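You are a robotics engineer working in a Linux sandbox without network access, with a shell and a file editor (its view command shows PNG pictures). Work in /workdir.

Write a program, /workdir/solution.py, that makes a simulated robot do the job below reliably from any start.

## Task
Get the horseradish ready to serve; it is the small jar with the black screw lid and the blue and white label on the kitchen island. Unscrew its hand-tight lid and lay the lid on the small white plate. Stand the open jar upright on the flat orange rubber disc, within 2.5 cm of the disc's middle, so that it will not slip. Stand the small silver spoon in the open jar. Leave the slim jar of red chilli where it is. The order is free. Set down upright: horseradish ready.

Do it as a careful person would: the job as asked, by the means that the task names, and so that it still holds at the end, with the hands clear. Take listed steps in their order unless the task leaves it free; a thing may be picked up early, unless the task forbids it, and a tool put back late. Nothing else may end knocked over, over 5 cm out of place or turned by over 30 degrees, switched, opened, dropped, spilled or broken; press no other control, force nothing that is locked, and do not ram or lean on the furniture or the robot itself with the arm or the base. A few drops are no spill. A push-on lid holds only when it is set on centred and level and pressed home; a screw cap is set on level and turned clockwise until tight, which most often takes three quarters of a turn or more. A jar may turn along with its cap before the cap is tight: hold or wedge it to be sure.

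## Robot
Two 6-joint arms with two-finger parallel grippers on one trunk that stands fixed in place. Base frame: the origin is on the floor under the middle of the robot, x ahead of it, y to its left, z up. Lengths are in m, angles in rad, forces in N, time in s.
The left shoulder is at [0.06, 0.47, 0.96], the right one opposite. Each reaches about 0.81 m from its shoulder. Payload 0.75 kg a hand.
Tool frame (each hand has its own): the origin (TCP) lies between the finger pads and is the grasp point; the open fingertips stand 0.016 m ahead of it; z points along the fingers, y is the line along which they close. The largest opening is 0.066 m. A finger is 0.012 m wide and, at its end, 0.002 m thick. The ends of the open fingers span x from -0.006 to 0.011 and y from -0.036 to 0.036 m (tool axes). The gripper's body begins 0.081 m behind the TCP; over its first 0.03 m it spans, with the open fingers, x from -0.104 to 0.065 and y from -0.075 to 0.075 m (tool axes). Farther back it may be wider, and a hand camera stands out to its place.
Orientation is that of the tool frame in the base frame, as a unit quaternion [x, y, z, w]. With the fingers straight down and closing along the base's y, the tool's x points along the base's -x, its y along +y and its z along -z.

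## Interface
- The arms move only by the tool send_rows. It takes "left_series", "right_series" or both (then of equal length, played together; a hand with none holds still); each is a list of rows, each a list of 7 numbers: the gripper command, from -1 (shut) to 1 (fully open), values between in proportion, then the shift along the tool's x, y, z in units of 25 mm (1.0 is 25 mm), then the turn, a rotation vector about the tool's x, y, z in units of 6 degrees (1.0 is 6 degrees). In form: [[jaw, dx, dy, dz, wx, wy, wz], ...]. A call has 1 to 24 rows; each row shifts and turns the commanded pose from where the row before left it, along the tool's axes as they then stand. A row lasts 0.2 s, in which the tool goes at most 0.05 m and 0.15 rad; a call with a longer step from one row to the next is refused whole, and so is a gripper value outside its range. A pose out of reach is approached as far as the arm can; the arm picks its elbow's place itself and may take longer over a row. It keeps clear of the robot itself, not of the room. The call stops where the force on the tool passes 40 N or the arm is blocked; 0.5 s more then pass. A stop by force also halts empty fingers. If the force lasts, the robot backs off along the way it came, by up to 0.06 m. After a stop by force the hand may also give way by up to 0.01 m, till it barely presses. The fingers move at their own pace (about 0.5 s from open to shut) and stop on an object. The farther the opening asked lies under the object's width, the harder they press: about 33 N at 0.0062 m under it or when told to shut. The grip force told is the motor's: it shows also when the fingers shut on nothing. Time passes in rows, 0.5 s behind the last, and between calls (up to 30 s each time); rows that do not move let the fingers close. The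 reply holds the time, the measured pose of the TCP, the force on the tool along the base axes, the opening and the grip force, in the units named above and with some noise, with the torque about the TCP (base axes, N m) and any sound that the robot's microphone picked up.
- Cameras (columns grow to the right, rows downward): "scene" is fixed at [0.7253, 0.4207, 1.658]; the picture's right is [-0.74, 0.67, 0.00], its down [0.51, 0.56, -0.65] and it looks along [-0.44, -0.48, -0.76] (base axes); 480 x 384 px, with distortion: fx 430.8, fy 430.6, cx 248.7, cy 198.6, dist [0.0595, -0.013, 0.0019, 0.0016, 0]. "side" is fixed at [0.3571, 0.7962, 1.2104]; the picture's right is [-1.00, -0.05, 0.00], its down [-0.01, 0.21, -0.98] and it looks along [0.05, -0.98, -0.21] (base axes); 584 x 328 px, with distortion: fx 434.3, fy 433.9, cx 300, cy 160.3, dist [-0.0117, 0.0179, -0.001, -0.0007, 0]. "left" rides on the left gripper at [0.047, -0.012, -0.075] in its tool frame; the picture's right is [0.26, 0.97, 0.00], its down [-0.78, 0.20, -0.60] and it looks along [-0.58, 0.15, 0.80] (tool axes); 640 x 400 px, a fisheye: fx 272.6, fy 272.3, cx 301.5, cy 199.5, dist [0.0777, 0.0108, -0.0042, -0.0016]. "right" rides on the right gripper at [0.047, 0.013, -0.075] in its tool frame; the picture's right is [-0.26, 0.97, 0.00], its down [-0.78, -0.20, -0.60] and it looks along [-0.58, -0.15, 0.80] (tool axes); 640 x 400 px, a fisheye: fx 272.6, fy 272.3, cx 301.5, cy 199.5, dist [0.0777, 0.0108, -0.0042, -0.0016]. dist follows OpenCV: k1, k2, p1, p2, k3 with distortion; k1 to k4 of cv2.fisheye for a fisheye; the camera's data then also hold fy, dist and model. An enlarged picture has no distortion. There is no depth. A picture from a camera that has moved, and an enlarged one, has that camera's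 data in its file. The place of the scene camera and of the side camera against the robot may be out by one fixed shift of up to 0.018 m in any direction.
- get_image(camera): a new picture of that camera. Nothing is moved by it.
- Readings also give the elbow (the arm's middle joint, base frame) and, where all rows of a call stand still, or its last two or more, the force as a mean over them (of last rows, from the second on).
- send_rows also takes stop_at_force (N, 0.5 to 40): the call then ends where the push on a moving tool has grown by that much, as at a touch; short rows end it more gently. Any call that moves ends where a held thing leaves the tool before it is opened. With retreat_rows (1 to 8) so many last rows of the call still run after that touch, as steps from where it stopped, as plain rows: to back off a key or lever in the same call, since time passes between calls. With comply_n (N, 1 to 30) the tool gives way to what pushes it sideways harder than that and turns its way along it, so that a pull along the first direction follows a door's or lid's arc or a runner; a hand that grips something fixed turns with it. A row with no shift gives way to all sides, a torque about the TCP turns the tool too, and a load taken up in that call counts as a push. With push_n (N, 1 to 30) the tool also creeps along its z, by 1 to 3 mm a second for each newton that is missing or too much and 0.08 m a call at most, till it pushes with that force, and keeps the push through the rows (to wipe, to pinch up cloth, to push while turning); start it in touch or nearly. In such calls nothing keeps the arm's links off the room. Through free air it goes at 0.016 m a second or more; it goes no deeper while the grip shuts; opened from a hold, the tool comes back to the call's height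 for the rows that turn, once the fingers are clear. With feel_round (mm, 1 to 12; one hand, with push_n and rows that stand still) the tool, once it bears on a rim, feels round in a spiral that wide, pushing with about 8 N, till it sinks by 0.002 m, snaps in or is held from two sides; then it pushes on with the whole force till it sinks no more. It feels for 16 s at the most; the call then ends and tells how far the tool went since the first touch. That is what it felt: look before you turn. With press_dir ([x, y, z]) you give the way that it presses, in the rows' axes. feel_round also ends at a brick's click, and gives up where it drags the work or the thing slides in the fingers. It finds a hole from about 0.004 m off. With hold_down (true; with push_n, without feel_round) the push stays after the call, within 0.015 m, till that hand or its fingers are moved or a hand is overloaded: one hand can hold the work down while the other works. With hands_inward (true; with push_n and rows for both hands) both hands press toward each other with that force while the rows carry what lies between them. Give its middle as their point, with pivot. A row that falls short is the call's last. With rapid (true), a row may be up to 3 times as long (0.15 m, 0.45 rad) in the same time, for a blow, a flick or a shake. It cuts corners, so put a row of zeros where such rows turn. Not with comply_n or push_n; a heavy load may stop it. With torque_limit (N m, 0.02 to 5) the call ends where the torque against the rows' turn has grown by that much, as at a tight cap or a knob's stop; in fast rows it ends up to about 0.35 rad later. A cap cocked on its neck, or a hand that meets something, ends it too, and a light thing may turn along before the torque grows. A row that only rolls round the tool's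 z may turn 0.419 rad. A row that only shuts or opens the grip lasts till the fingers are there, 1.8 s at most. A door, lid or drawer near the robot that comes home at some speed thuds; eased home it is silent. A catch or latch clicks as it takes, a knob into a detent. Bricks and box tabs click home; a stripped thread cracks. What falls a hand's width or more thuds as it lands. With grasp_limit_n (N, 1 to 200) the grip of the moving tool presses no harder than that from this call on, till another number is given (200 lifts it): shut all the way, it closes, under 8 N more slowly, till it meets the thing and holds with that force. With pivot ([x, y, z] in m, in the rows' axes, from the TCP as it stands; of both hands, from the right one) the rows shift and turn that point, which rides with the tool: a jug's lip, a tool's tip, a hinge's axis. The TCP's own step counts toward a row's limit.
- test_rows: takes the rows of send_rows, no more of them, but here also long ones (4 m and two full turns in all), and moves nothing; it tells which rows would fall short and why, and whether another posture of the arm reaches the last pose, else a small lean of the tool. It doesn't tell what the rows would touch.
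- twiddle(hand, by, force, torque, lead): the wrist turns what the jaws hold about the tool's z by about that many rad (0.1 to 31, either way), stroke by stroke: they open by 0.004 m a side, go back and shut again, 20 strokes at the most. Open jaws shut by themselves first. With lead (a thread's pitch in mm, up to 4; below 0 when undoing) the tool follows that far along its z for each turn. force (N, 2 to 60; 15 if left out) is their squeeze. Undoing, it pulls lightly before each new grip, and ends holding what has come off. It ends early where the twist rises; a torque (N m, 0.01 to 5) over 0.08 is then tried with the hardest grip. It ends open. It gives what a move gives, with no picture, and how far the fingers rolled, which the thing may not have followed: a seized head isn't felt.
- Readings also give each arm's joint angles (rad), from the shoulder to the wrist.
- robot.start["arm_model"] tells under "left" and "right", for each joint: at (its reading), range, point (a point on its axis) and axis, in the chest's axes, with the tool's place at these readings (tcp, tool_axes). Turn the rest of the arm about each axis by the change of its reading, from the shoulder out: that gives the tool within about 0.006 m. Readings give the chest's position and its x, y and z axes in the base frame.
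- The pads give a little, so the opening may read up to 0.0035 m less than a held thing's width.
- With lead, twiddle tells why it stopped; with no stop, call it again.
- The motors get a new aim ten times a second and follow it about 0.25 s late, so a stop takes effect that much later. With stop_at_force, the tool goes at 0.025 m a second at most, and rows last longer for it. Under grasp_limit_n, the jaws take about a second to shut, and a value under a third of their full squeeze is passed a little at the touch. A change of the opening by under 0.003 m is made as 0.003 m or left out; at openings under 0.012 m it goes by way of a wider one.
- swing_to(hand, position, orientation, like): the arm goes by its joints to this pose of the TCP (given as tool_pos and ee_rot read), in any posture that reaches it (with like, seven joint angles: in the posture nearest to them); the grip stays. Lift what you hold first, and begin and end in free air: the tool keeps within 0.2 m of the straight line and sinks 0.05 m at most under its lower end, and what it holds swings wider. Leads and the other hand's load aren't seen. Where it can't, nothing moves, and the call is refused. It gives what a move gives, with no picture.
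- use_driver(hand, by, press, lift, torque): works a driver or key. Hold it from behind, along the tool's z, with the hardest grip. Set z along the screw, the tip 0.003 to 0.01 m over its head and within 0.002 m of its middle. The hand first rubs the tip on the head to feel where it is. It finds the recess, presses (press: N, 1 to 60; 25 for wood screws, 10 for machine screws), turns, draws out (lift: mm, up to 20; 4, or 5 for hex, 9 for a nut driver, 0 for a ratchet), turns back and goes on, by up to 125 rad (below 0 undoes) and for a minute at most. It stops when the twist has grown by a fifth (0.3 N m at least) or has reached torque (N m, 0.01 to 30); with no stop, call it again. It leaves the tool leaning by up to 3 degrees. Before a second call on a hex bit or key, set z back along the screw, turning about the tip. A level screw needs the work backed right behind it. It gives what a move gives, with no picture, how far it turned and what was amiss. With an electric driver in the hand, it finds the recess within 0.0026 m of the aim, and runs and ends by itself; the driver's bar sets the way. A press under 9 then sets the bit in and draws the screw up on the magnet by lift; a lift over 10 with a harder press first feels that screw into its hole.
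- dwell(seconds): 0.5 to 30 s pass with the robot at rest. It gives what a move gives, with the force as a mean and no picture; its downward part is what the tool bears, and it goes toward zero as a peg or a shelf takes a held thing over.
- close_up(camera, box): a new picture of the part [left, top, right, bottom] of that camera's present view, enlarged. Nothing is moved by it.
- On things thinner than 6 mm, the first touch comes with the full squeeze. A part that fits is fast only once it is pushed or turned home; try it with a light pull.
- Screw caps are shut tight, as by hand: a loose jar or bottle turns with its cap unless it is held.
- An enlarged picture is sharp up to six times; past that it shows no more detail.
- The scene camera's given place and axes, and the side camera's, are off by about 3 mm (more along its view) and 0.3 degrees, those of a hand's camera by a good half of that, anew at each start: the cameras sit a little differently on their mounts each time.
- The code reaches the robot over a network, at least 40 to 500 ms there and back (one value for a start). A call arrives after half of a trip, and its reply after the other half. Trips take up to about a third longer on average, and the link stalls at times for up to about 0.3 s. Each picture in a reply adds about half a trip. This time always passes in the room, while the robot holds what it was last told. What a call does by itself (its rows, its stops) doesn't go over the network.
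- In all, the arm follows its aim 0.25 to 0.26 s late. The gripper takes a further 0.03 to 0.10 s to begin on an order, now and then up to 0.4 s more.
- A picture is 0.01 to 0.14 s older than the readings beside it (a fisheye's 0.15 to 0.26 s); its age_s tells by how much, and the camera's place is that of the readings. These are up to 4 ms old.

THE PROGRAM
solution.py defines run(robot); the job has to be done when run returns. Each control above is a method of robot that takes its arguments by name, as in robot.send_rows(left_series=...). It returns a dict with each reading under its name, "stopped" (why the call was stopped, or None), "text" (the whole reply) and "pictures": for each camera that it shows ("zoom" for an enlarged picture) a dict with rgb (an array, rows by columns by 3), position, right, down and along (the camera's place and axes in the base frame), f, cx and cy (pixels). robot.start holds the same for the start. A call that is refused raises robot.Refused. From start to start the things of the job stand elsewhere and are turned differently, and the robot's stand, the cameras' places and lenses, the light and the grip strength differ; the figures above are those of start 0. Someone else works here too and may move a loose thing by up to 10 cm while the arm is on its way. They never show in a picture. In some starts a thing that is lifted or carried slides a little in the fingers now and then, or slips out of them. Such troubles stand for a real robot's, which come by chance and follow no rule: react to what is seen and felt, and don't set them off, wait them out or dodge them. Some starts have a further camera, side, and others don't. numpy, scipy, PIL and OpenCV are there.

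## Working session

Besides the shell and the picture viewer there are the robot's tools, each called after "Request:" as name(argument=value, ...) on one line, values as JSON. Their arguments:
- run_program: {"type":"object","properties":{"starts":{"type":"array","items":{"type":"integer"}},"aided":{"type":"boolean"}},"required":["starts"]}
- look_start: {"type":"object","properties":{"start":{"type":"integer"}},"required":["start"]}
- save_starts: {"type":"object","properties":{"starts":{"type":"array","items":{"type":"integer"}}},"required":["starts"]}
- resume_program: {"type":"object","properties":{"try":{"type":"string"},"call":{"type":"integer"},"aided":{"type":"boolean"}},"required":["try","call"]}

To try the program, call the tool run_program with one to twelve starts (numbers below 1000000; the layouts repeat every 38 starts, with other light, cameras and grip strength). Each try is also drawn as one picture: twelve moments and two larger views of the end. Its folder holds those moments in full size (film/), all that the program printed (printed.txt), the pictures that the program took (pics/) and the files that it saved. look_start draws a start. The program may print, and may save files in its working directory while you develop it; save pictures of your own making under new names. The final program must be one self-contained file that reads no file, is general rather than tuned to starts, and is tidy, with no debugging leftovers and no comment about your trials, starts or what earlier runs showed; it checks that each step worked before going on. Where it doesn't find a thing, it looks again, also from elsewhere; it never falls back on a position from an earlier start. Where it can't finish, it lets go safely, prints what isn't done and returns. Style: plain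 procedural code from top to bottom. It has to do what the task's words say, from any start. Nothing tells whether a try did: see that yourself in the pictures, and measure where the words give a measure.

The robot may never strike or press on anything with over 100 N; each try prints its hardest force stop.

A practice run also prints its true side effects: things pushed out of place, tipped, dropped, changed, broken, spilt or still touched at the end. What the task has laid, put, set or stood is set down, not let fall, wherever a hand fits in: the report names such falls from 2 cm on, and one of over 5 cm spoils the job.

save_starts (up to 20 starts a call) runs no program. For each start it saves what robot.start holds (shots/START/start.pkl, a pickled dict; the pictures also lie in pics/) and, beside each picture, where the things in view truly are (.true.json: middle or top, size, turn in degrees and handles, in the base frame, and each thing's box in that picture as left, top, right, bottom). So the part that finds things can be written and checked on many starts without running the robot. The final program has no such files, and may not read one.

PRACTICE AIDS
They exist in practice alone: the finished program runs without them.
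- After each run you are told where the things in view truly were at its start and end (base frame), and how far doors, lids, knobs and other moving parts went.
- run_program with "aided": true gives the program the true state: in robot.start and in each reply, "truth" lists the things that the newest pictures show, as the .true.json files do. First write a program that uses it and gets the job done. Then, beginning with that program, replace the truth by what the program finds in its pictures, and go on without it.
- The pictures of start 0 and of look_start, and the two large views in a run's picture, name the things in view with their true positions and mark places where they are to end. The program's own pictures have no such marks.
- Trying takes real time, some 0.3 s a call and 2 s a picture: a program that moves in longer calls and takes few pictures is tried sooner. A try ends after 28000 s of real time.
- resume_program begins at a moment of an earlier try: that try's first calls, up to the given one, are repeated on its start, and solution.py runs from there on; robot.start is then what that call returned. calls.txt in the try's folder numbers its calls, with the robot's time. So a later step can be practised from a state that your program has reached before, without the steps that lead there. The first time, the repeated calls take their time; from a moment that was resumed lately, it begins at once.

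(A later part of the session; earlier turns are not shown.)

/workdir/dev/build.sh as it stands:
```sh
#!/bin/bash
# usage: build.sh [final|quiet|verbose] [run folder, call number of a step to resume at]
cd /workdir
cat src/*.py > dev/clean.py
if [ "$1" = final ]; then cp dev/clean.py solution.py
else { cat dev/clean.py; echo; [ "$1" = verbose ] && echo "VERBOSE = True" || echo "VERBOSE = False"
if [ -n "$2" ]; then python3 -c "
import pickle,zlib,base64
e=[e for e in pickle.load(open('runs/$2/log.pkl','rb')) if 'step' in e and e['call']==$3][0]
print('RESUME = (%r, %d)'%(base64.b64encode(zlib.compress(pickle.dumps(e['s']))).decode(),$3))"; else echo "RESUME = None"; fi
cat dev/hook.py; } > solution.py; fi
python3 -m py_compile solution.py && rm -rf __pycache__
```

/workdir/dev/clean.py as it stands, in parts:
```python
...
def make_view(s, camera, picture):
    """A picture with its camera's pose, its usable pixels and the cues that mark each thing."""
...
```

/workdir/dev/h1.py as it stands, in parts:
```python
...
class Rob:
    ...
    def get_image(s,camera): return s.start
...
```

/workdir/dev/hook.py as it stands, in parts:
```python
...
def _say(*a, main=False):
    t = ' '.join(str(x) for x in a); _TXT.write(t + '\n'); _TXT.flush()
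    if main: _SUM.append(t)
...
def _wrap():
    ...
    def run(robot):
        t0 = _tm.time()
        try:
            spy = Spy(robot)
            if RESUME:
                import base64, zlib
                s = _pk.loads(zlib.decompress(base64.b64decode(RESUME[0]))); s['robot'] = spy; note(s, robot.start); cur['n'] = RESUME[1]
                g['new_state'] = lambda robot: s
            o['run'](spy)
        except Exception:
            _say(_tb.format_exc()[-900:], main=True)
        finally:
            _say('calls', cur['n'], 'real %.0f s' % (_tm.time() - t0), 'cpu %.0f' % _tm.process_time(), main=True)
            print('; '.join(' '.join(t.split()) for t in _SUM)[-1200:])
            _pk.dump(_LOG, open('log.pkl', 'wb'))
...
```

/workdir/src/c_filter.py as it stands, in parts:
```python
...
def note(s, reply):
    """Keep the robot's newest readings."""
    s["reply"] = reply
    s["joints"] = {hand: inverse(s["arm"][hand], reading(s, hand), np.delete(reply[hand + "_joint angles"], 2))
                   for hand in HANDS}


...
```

Request:
run_program(starts=[2,3,4,7,9,10,14,17,21,27], aided=true)

```text
start 2: the program ran to its end; ended at 0 s after 1 calls; force stops 0; side effects: none; picture: runs/008_start2/film.png
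truly, at the start (base frame, m): horseradish jar middle [0.42, -0.1, 0.943], turned -180.0 degrees; rubber jar ring middle [0.534, -0.039, 0.901], turned -111.0 degrees; coffee spoon middle [0.47, 0.19, 0.903], turned -90.0 degrees; mustard jar top [0.42, -0.1, 0.904], turned -180.0 degrees; lid middle [0.42, -0.1, 0.983], turned 180.0 degrees; small plate middle [0.49, -0.24, 0.911], turned -180.0 degrees
truly, at the end (base frame, m): horseradish jar middle [0.42, -0.1, 0.943], turned -180.0 degrees; rubber jar ring middle [0.534, -0.039, 0.901], turned -111.0 degrees; coffee spoon middle [0.47, 0.19, 0.903], turned -90.0 degrees; mustard jar top [0.42, -0.1, 0.904], turned -180.0 degrees; lid middle [0.42, -0.1, 0.983], turned 180.0 degrees; small plate middle [0.49, -0.24, 0.911], turned -180.0 degrees
*kw) ~~~~~~~^^^^^^^^^^^^^ File "solution.py", line 815, in survey shown |= look(s, camera, *[name for name in names if not known(s, name)]) ~~~~^^^^^^^^^^^^^^^^^^^^^^^^^^^^^^^^^^^^^^^^^^^^^^^^^^^^^^^^^^^^ File "solution.py", line 1309, in look out = o['look'](s, camera, *wanted) File "solution.py", line 595, in look note(s, s["robot"].get_image(camera=camera)) ~~~~^^^^^^^^^^^^^^^^^^^^^^^^^^^^^^^^^^^^^^^^ File "solution.py", line 425, in note s["joints"] = {hand: inverse(s["arm"][hand], reading(s, hand), np.delete(reply[hand + "_joint angles"], 2)) ~~~~~~~^^^^^^^^^ File "solution.py", line 415, in reading return frame(s["reply"][hand + "_tool_pos"], Rotation.from_quat(s["reply"][hand + "_ee_rot"]).as_matrix()) ~~~~~~~~~~^^^^^^^^^^^^^^^^^^^^ KeyError: 'left_tool_pos'; calls 1 real 2 s cpu 1

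start 3: the program ran to its end; ended at 1 s after 1 calls; force stops 0; side effects: none; picture: runs/008_start3/film.png
truly, at the start (base frame, m): horseradish jar middle [0.42, -0.1, 0.943], turned 180.0 degrees; rubber jar ring middle [0.563, -0.052, 0.901], turned 132.0 degrees; coffee spoon middle [0.47, 0.19, 0.903], turned -90.0 degrees; mustard jar top [0.42, -0.1, 0.904], turned 180.0 degrees; lid middle [0.42, -0.1, 0.983], turned 180.0 degrees; small plate middle [0.49, -0.24, 0.911], turned 180.0 degrees
truly, at the end (base frame, m): horseradish jar middle [0.42, -0.1, 0.943], turned 180.0 degrees; rubber jar ring middle [0.563, -0.052, 0.901], turned 132.0 degrees; coffee spoon middle [0.47, 0.19, 0.903], turned -90.0 degrees; mustard jar top [0.42, -0.1, 0.904], turned 180.0 degrees; lid middle [0.42, -0.1, 0.983], turned 180.0 degrees; small plate middle [0.49, -0.24, 0.911], turned 180.0 degrees
*kw) ~~~~~~~^^^^^^^^^^^^^ File "solution.py", line 815, in survey shown |= look(s, camera, *[name for name in names if not known(s, name)]) ~~~~^^^^^^^^^^^^^^^^^^^^^^^^^^^^^^^^^^^^^^^^^^^^^^^^^^^^^^^^^^^^ File "solution.py", line 1309, in look out = o['look'](s, camera, *wanted) File "solution.py", line 595, in look note(s, s["robot"].get_image(camera=camera)) ~~~~^^^^^^^^^^^^^^^^^^^^^^^^^^^^^^^^^^^^^^^^ File "solution.py", line 425, in note s["joints"] = {hand: inverse(s["arm"][hand], reading(s, hand), np.delete(reply[hand + "_joint angles"], 2)) ~~~~~~~^^^^^^^^^ File "solution.py", line 415, in reading return frame(s["reply"][hand + "_tool_pos"], Rotation.from_quat(s["reply"][hand + "_ee_rot"]).as_matrix()) ~~~~~~~~~~^^^^^^^^^^^^^^^^^^^^ KeyError: 'left_tool_pos'; calls 1 real 2 s cpu 1

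start 4: the program ran to its end; ended at 0 s after 1 calls; force stops 0; side effects: none; picture: runs/008_start4/film.png
truly, at the start (base frame, m): horseradish jar middle [0.42, -0.1, 0.943], turned -180.0 degrees; rubber jar ring middle [0.599, 0.091, 0.901], turned -132.0 degrees; coffee spoon middle [0.47, 0.19, 0.903], turned -90.0 degrees; mustard jar top [0.42, -0.1, 0.904], turned -180.0 degrees; lid middle [0.42, -0.1, 0.983], turned 180.0 degrees; small plate middle [0.49, -0.24, 0.911], turned -180.0 degrees
truly, at the end (base frame, m): horseradish jar middle [0.42, -0.1, 0.943], turned -180.0 degrees; rubber jar ring middle [0.599, 0.091, 0.901], turned -132.0 degrees; coffee spoon middle [0.47, 0.19, 0.903], turned -90.0 degrees; mustard jar top [0.42, -0.1, 0.904], turned -180.0 degrees; lid middle [0.42, -0.1, 0.983], turned 180.0 degrees; small plate middle [0.49, -0.24, 0.911], turned -180.0 degrees
*kw) ~~~~~~~^^^^^^^^^^^^^ File "solution.py", line 815, in survey shown |= look(s, camera, *[name for name in names if not known(s, name)]) ~~~~^^^^^^^^^^^^^^^^^^^^^^^^^^^^^^^^^^^^^^^^^^^^^^^^^^^^^^^^^^^^ File "solution.py", line 1309, in look out = o['look'](s, camera, *wanted) File "solution.py", line 595, in look note(s, s["robot"].get_image(camera=camera)) ~~~~^^^^^^^^^^^^^^^^^^^^^^^^^^^^^^^^^^^^^^^^ File "solution.py", line 425, in note s["joints"] = {hand: inverse(s["arm"][hand], reading(s, hand), np.delete(reply[hand + "_joint angles"], 2)) ~~~~~~~^^^^^^^^^ File "solution.py", line 415, in reading return frame(s["reply"][hand + "_tool_pos"], Rotation.from_quat(s["reply"][hand + "_ee_rot"]).as_matrix()) ~~~~~~~~~~^^^^^^^^^^^^^^^^^^^^ KeyError: 'left_tool_pos'; calls 1 real 2 s cpu 1

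start 7: the program ran to its end; ended at 0 s after 1 calls; force stops 0; side effects: none; picture: runs/008_start7/film.png
truly, at the start (base frame, m): horseradish jar middle [0.42, -0.1, 0.943], turned -180.0 degrees; rubber jar ring middle [0.432, 0.005, 0.901], turned -25.0 degrees; coffee spoon middle [0.47, 0.19, 0.903], turned -90.0 degrees; mustard jar top [0.42, -0.1, 0.904], turned -180.0 degrees; lid middle [0.42, -0.1, 0.983], turned 180.0 degrees; small plate middle [0.49, -0.24, 0.911], turned -180.0 degrees
truly, at the end (base frame, m): horseradish jar middle [0.42, -0.1, 0.943], turned -180.0 degrees; rubber jar ring middle [0.432, 0.005, 0.901], turned -25.0 degrees; coffee spoon middle [0.47, 0.19, 0.903], turned -90.0 degrees; mustard jar top [0.42, -0.1, 0.904], turned -180.0 degrees; lid middle [0.42, -0.1, 0.983], turned 180.0 degrees; small plate middle [0.49, -0.24, 0.911], turned -180.0 degrees
*kw) ~~~~~~~^^^^^^^^^^^^^ File "solution.py", line 815, in survey shown |= look(s, camera, *[name for name in names if not known(s, name)]) ~~~~^^^^^^^^^^^^^^^^^^^^^^^^^^^^^^^^^^^^^^^^^^^^^^^^^^^^^^^^^^^^ File "solution.py", line 1309, in look out = o['look'](s, camera, *wanted) File "solution.py", line 595, in look note(s, s["robot"].get_image(camera=camera)) ~~~~^^^^^^^^^^^^^^^^^^^^^^^^^^^^^^^^^^^^^^^^ File "solution.py", line 425, in note s["joints"] = {hand: inverse(s["arm"][hand], reading(s, hand), np.delete(reply[hand + "_joint angles"], 2)) ~~~~~~~^^^^^^^^^ File "solution.py", line 415, in reading return frame(s["reply"][hand + "_tool_pos"], Rotation.from_quat(s["reply"][hand + "_ee_rot"]).as_matrix()) ~~~~~~~~~~^^^^^^^^^^^^^^^^^^^^ KeyError: 'left_tool_pos'; calls 1 real 2 s cpu 1

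start 9: the program ran to its end; ended at 0 s after 1 calls; force stops 0; side effects: none; picture: runs/008_start9/film.png
truly, at the start (base frame, m): horseradish jar middle [0.52, -0.1, 0.943], turned 180.0 degrees; rubber jar ring middle [0.63, 0.008, 0.901], turned 163.0 degrees; coffee spoon middle [0.57, 0.19, 0.903], turned -90.0 degrees; mustard jar top [0.52, -0.1, 0.904], turned 180.0 degrees; lid middle [0.52, -0.1, 0.983], turned 180.0 degrees
truly, at the end (base frame, m): horseradish jar middle [0.52, -0.1, 0.943], turned 180.0 degrees; rubber jar ring middle [0.63, 0.008, 0.901], turned 163.0 degrees; coffee spoon middle [0.57, 0.19, 0.903], turned -90.0 degrees; mustard jar top [0.52, -0.1, 0.904], turned 180.0 degrees; lid middle [0.52, -0.1, 0.983], turned 180.0 degrees
*kw) ~~~~~~~^^^^^^^^^^^^^ File "solution.py", line 815, in survey shown |= look(s, camera, *[name for name in names if not known(s, name)]) ~~~~^^^^^^^^^^^^^^^^^^^^^^^^^^^^^^^^^^^^^^^^^^^^^^^^^^^^^^^^^^^^ File "solution.py", line 1309, in look out = o['look'](s, camera, *wanted) File "solution.py", line 595, in look note(s, s["robot"].get_image(camera=camera)) ~~~~^^^^^^^^^^^^^^^^^^^^^^^^^^^^^^^^^^^^^^^^ File "solution.py", line 425, in note s["joints"] = {hand: inverse(s["arm"][hand], reading(s, hand), np.delete(reply[hand + "_joint angles"], 2)) ~~~~~~~^^^^^^^^^ File "solution.py", line 415, in reading return frame(s["reply"][hand + "_tool_pos"], Rotation.from_quat(s["reply"][hand + "_ee_rot"]).as_matrix()) ~~~~~~~~~~^^^^^^^^^^^^^^^^^^^^ KeyError: 'left_tool_pos'; calls 1 real 2 s cpu 1

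start 10: the program ran to its end; ended at 0 s after 1 calls; force stops 0; side effects: none; picture: runs/008_start10/film.png
truly, at the start (base frame, m): horseradish jar middle [0.47, -0.15, 0.943], turned 180.0 degrees; rubber jar ring middle [0.579, -0.081, 0.901], turned 35.0 degrees; coffee spoon middle [0.52, 0.14, 0.903], turned -90.0 degrees; mustard jar top [0.47, -0.15, 0.904], turned 180.0 degrees; lid middle [0.47, -0.15, 0.983], turned 180.0 degrees; small plate middle [0.54, -0.29, 0.911], turned 180.0 degrees
truly, at the end (base frame, m): horseradish jar middle [0.47, -0.15, 0.943], turned 180.0 degrees; rubber jar ring middle [0.579, -0.081, 0.901], turned 35.0 degrees; coffee spoon middle [0.52, 0.14, 0.903], turned -90.0 degrees; mustard jar top [0.47, -0.15, 0.904], turned 180.0 degrees; lid middle [0.47, -0.15, 0.983], turned 180.0 degrees; small plate middle [0.54, -0.29, 0.911], turned 180.0 degrees
*kw) ~~~~~~~^^^^^^^^^^^^^ File "solution.py", line 815, in survey shown |= look(s, camera, *[name for name in names if not known(s, name)]) ~~~~^^^^^^^^^^^^^^^^^^^^^^^^^^^^^^^^^^^^^^^^^^^^^^^^^^^^^^^^^^^^ File "solution.py", line 1309, in look out = o['look'](s, camera, *wanted) File "solution.py", line 595, in look note(s, s["robot"].get_image(camera=camera)) ~~~~^^^^^^^^^^^^^^^^^^^^^^^^^^^^^^^^^^^^^^^^ File "solution.py", line 425, in note s["joints"] = {hand: inverse(s["arm"][hand], reading(s, hand), np.delete(reply[hand + "_joint angles"], 2)) ~~~~~~~^^^^^^^^^ File "solution.py", line 415, in reading return frame(s["reply"][hand + "_tool_pos"], Rotation.from_quat(s["reply"][hand + "_ee_rot"]).as_matrix()) ~~~~~~~~~~^^^^^^^^^^^^^^^^^^^^ KeyError: 'left_tool_pos'; calls 1 real 1 s cpu 1

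start 14: the program ran to its end; ended at 0 s after 1 calls; force stops 0; side effects: none; picture: runs/008_start14/film.png
truly, at the start (base frame, m): horseradish jar middle [0.47, -0.15, 0.943], turned 180.0 degrees; rubber jar ring middle [0.619, -0.071, 0.901], turned -35.0 degrees; coffee spoon middle [0.52, 0.14, 0.903], turned -90.0 degrees; mustard jar top [0.47, -0.15, 0.904], turned 180.0 degrees; lid middle [0.47, -0.15, 0.983], turned 180.0 degrees; small plate middle [0.54, -0.29, 0.911], turned 180.0 degrees
truly, at the end (base frame, m): horseradish jar middle [0.47, -0.15, 0.943], turned 180.0 degrees; rubber jar ring middle [0.619, -0.071, 0.901], turned -35.0 degrees; coffee spoon middle [0.52, 0.14, 0.903], turned -90.0 degrees; mustard jar top [0.47, -0.15, 0.904], turned 180.0 degrees; lid middle [0.47, -0.15, 0.983], turned 180.0 degrees; small plate middle [0.54, -0.29, 0.911], turned 180.0 degrees
*kw) ~~~~~~~^^^^^^^^^^^^^ File "solution.py", line 815, in survey shown |= look(s, camera, *[name for name in names if not known(s, name)]) ~~~~^^^^^^^^^^^^^^^^^^^^^^^^^^^^^^^^^^^^^^^^^^^^^^^^^^^^^^^^^^^^ File "solution.py", line 1309, in look out = o['look'](s, camera, *wanted) File "solution.py", line 595, in look note(s, s["robot"].get_image(camera=camera)) ~~~~^^^^^^^^^^^^^^^^^^^^^^^^^^^^^^^^^^^^^^^^ File "solution.py", line 425, in note s["joints"] = {hand: inverse(s["arm"][hand], reading(s, hand), np.delete(reply[hand + "_joint angles"], 2)) ~~~~~~~^^^^^^^^^ File "solution.py", line 415, in reading return frame(s["reply"][hand + "_tool_pos"], Rotation.from_quat(s["reply"][hand + "_ee_rot"]).as_matrix()) ~~~~~~~~~~^^^^^^^^^^^^^^^^^^^^ KeyError: 'left_tool_pos'; calls 1 real 2 s cpu 1

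start 17: the program ran to its end; ended at 0 s after 1 calls; force stops 0; side effects: none; picture: runs/008_start17/film.png
truly, at the start (base frame, m): horseradish jar middle [0.42, 0.0, 0.943], turned 180.0 degrees; rubber jar ring middle [0.567, 0.072, 0.901], turned -121.0 degrees; coffee spoon middle [0.47, 0.29, 0.903], turned -90.0 degrees; mustard jar top [0.42, 0.0, 0.904], turned 180.0 degrees; lid middle [0.42, 0.0, 0.983], turned 180.0 degrees; small plate middle [0.49, -0.14, 0.911], turned 180.0 degrees; herb jar middle [0.7, 0.2, 0.942], turned 180.0 degrees
truly, at the end (base frame, m): horseradish jar middle [0.42, 0.0, 0.943], turned 180.0 degrees; rubber jar ring middle [0.567, 0.072, 0.901], turned -121.0 degrees; coffee spoon middle [0.47, 0.29, 0.903], turned -90.0 degrees; mustard jar top [0.42, 0.0, 0.904], turned 180.0 degrees; lid middle [0.42, 0.0, 0.983], turned 180.0 degrees; small plate middle [0.49, -0.14, 0.911], turned 180.0 degrees; herb jar middle [0.7, 0.2, 0.942], turned 180.0 degrees
*kw) ~~~~~~~^^^^^^^^^^^^^ File "solution.py", line 815, in survey shown |= look(s, camera, *[name for name in names if not known(s, name)]) ~~~~^^^^^^^^^^^^^^^^^^^^^^^^^^^^^^^^^^^^^^^^^^^^^^^^^^^^^^^^^^^^ File "solution.py", line 1309, in look out = o['look'](s, camera, *wanted) File "solution.py", line 595, in look note(s, s["robot"].get_image(camera=camera)) ~~~~^^^^^^^^^^^^^^^^^^^^^^^^^^^^^^^^^^^^^^^^ File "solution.py", line 425, in note s["joints"] = {hand: inverse(s["arm"][hand], reading(s, hand), np.delete(reply[hand + "_joint angles"], 2)) ~~~~~~~^^^^^^^^^ File "solution.py", line 415, in reading return frame(s["reply"][hand + "_tool_pos"], Rotation.from_quat(s["reply"][hand + "_ee_rot"]).as_matrix()) ~~~~~~~~~~^^^^^^^^^^^^^^^^^^^^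 KeyError: 'left_tool_pos'; calls 1 real 2 s cpu 1

start 21: the program ran to its end; ended at 0 s after 1 calls; force stops 0; side effects: none; picture: runs/008_start21/film.png
truly, at the start (base frame, m): horseradish jar middle [0.42, -0.05, 0.943], turned -180.0 degrees; rubber jar ring middle [0.52, 0.079, 0.901], turned -20.0 degrees; coffee spoon middle [0.47, 0.24, 0.903], turned -90.0 degrees; mustard jar top [0.42, -0.05, 0.904], turned -180.0 degrees; lid middle [0.42, -0.05, 0.983], turned 180.0 degrees; small plate middle [0.49, -0.19, 0.911], turned -180.0 degrees; herb jar middle [0.7, 0.15, 0.942], turned -180.0 degrees
truly, at the end (base frame, m): horseradish jar middle [0.42, -0.05, 0.943], turned -180.0 degrees; rubber jar ring middle [0.52, 0.079, 0.901], turned -20.0 degrees; coffee spoon middle [0.47, 0.24, 0.903], turned -90.0 degrees; mustard jar top [0.42, -0.05, 0.904], turned -180.0 degrees; lid middle [0.42, -0.05, 0.983], turned 180.0 degrees; small plate middle [0.49, -0.19, 0.911], turned -180.0 degrees; herb jar middle [0.7, 0.15, 0.942], turned -180.0 degrees
*kw) ~~~~~~~^^^^^^^^^^^^^ File "solution.py", line 815, in survey shown |= look(s, camera, *[name for name in names if not known(s, name)]) ~~~~^^^^^^^^^^^^^^^^^^^^^^^^^^^^^^^^^^^^^^^^^^^^^^^^^^^^^^^^^^^^ File "solution.py", line 1309, in look out = o['look'](s, camera, *wanted) File "solution.py", line 595, in look note(s, s["robot"].get_image(camera=camera)) ~~~~^^^^^^^^^^^^^^^^^^^^^^^^^^^^^^^^^^^^^^^^ File "solution.py", line 425, in note s["joints"] = {hand: inverse(s["arm"][hand], reading(s, hand), np.delete(reply[hand + "_joint angles"], 2)) ~~~~~~~^^^^^^^^^ File "solution.py", line 415, in reading return frame(s["reply"][hand + "_tool_pos"], Rotation.from_quat(s["reply"][hand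 + "_ee_rot"]).as_matrix()) ~~~~~~~~~~^^^^^^^^^^^^^^^^^^^^ KeyError: 'left_tool_pos'; calls 1 real 2 s cpu 1

start 27: the program ran to its end; ended at 0 s after 1 calls; force stops 0; side effects: none; picture: runs/008_start27/film.png
truly, at the start (base frame, m): horseradish jar middle [0.47, -0.1, 0.943], turned 180.0 degrees; rubber jar ring middle [0.616, -0.048, 0.901], turned -67.0 degrees; coffee spoon middle [0.52, 0.19, 0.903], turned -90.0 degrees; mustard jar top [0.47, -0.1, 0.904], turned 180.0 degrees; lid middle [0.47, -0.1, 0.983], turned 180.0 degrees
truly, at the end (base frame, m): horseradish jar middle [0.47, -0.1, 0.943], turned 180.0 degrees; rubber jar ring middle [0.616, -0.048, 0.901], turned -67.0 degrees; coffee spoon middle [0.52, 0.19, 0.903], turned -90.0 degrees; mustard jar top [0.47, -0.1, 0.904], turned 180.0 degrees; lid middle [0.47, -0.1, 0.983], turned 180.0 degrees
*kw) ~~~~~~~^^^^^^^^^^^^^ File "solution.py", line 815, in survey shown |= look(s, camera, *[name for name in names if not known(s, name)]) ~~~~^^^^^^^^^^^^^^^^^^^^^^^^^^^^^^^^^^^^^^^^^^^^^^^^^^^^^^^^^^^^ File "solution.py", line 1309, in look out = o['look'](s, camera, *wanted) File "solution.py", line 595, in look note(s, s["robot"].get_image(camera=camera)) ~~~~^^^^^^^^^^^^^^^^^^^^^^^^^^^^^^^^^^^^^^^^ File "solution.py", line 425, in note s["joints"] = {hand: inverse(s["arm"][hand], reading(s, hand), np.delete(reply[hand + "_joint angles"], 2)) ~~~~~~~^^^^^^^^^ File "solution.py", line 415, in reading return frame(s["reply"][hand + "_tool_pos"], Rotation.from_quat(s["reply"][hand + "_ee_rot"]).as_matrix()) ~~~~~~~~~~^^^^^^^^^^^^^^^^^^^^ KeyError: 'left_tool_pos'; calls 1 real 2 s cpu 1
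```

```bash
cd /workdir; grep -n -A14 "^def look" dev/src_v2/*.py | head -40; grep -n -A8 "^def note" dev/src_v2/*.py; cat runs/008_start2/calls.txt; ls runs/008_start2 runs/008_start2/pics; cat runs/008_start2/pics/*scene.json | head -c 1500
```

```text
dev/src_v2/c_filter.py:115:def look(s, camera, *wanted):
dev/src_v2/c_filter.py-116-    """Take a picture and update all that it shows; tells whether the wanted things were found."""
dev/src_v2/c_filter.py-117-    view = make_view(s, camera, s["robot"].get_image(camera=camera)["pictures"][camera])
dev/src_v2/c_filter.py-118-    for hand in HANDS:
dev/src_v2/c_filter.py-119-        posture = joints_now(s, hand)
dev/src_v2/c_filter.py-120-        travelled = min(np.abs(posture - s["posture"][hand]).max(), 1.0)
dev/src_v2/c_filter.py-121-        doubt(s, hand, np.repeat([0.0002 + 0.003 * travelled, (0.1 + 1.3 * travelled) * DEG], 3))
dev/src_v2/c_filter.py-122-        s["posture"][hand] = posture
dev/src_v2/c_filter.py-123-    fits = {name: follow(s, view, name) for name in BULK if known(s, name)}
dev/src_v2/c_filter.py-124-    fits = {name: fit for name, fit in fits.items() if fit is not None}
dev/src_v2/c_filter.py-125-
dev/src_v2/c_filter.py-126-    def shown(name):
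dev/src_v2/c_filter.py-127-        return name in fits or (name == "jar" and capped(s) and "lid" in fits)
dev/src_v2/c_filter.py-128-
dev/src_v2/c_filter.py-129-    for name in wanted:
1 0.2 s get_image
runs/008_start2:
calls.txt
film
film.png
log.pkl
log.txt
pics
printed.txt
solution.py

runs/008_start2/pics:
000_left.json
000_left.png
000_right.json
000_right.png
000_scene.json
000_scene.png
000_side.json
000_side.png
001_scene.json
001_scene.png
{"position": [0.5942, -0.3765, 1.6624], "right": [0.8278, 0.561, 0.0], "down": [0.4573, -0.6749, -0.5791], "along": [-0.3248, 0.4794, -0.8153], "f": 523.4, "cx": 248.7, "cy": 198.6, "fy": 523.1, "dist": [0.0595, -0.013, 0.0019, 0.0016, 0], "model": "radial", "age_s": 0.098}{"position": [0.5942, -0.3765, 1.6624], "right": [0.8278, 0.561, 0.0], "down": [0.4573, -0.6749, -0.5791], "along": [-0.3248, 0.4794, -0.8153], "f": 523.4, "cx": 248.7, "cy": 198.6, "fy": 523.1, "dist": [0.0595, -0.013, 0.0019, 0.0016, 0], "model": "radial", "age_s": 0.101}
```

```bash
cd /workdir; python3 - <<'E'
p='src/c_filter.py'; t=open(p).read()
t=t.replace('''    note(s, s["robot"].get_image(camera=camera))
    view = make_view(s, camera, s["reply"]["pictures"][camera])
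''','''    view = make_view(s, camera, s["robot"].get_image(camera=camera)["pictures"][camera])
''')
open(p,'w').write(t)
p='dev/hook.py'; t=open(p).read()
t=t.replace("_say(_tb.format_exc()[-900:], main=True)","_say(_tb.format_exc()); _SUM.append(_tb.format_exc()[-250:])")
t=t.replace("[-1200:])","[-600:])")
open(p,'w').write(t)
E
dev/build.sh quiet
```

```text
(no output)
```

Request:
run_program(starts=[2,14], aided=true)

```text
start 2: the program ran to its end; ended at 301 s after 133 calls; force stops 0; side effects: none; picture: runs/009_start2/film.png
truly, at the start (base frame, m): horseradish jar middle [0.42, -0.1, 0.943], turned -180.0 degrees; rubber jar ring middle [0.534, -0.039, 0.901], turned -111.0 degrees; coffee spoon middle [0.47, 0.19, 0.903], turned -90.0 degrees; mustard jar top [0.42, -0.1, 0.904], turned -180.0 degrees; lid middle [0.42, -0.1, 0.983], turned 180.0 degrees; small plate middle [0.49, -0.24, 0.911], turned -180.0 degrees
truly, at the end (base frame, m): horseradish jar middle [0.536, -0.039, 0.946], turned -180.0 degrees; rubber jar ring middle [0.534, -0.039, 0.901], turned -111.0 degrees; coffee spoon middle [0.54, -0.053, 0.974], turned 93.0 degrees; mustard jar top [0.536, -0.039, 0.907], turned -180.0 degrees; lid middle [0.489, -0.241, 0.911], turned 120.0 degrees; small plate middle [0.49, -0.24, 0.911], turned 180.0 degrees; herb jar middle [0.7, 0.1, 0.942], turned -180.0 degrees
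truly, parts that move: right stool seat slides from 0 (shut) to 140 (open) mm: 135 at the start, 135 to 135 on the way, 135 at the end
== lid_to_plate #5; == jar_to_disc #69; == spoon_to_jar #88; calls 133 real 1515 s cpu 90

start 14: the program ran to its end; ended at 337 s after 164 calls; force stops 4, the hardest at 40 N; side effects: none; picture: runs/009_start14/film.png
truly, at the start (base frame, m): horseradish jar middle [0.47, -0.15, 0.943], turned 180.0 degrees; rubber jar ring middle [0.619, -0.071, 0.901], turned -35.0 degrees; coffee spoon middle [0.52, 0.14, 0.903], turned -90.0 degrees; mustard jar top [0.47, -0.15, 0.904], turned 180.0 degrees; lid middle [0.47, -0.15, 0.983], turned 180.0 degrees; small plate middle [0.54, -0.29, 0.911], turned 180.0 degrees
truly, at the end (base frame, m): horseradish jar middle [0.609, -0.063, 0.946], turned -150.0 degrees; rubber jar ring middle [0.619, -0.071, 0.901], turned -35.0 degrees; coffee spoon middle [0.606, -0.06, 0.967], turned -59.0 degrees; mustard jar top [0.609, -0.063, 0.907], turned -150.0 degrees; lid middle [0.541, -0.289, 0.911], turned 97.0 degrees; small plate middle [0.539, -0.291, 0.911], turned 180.0 degrees; herb jar middle [0.75, 0.05, 0.942], turned 180.0 degrees
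truly, parts that move: right stool seat slides from 0 (shut) to 140 (open) mm: 135 at the start, 135 to 135 on the way, 135 at the end
== lid_to_plate #5; >> #45 STOP stopped in row 6 (right hand): the force on the tool passed its limit at 40 N (the readings are from after the; >> #55 STOP stopped in row 6 (right hand): the force on the tool passed its limit at 40 N (the readings are from after the; == jar_to_disc #78; >> #90 STOP stopped in row 3 (left hand): the force on the tool passed its limit at 40 N (the readings are from after the; >> #93 STOP stopped in row 3 (left hand): the force on the tool passed its limit at 40 N (the readings are from after the; == spoon_to_jar #100; calls 164 real 1685 s cpu 86
```

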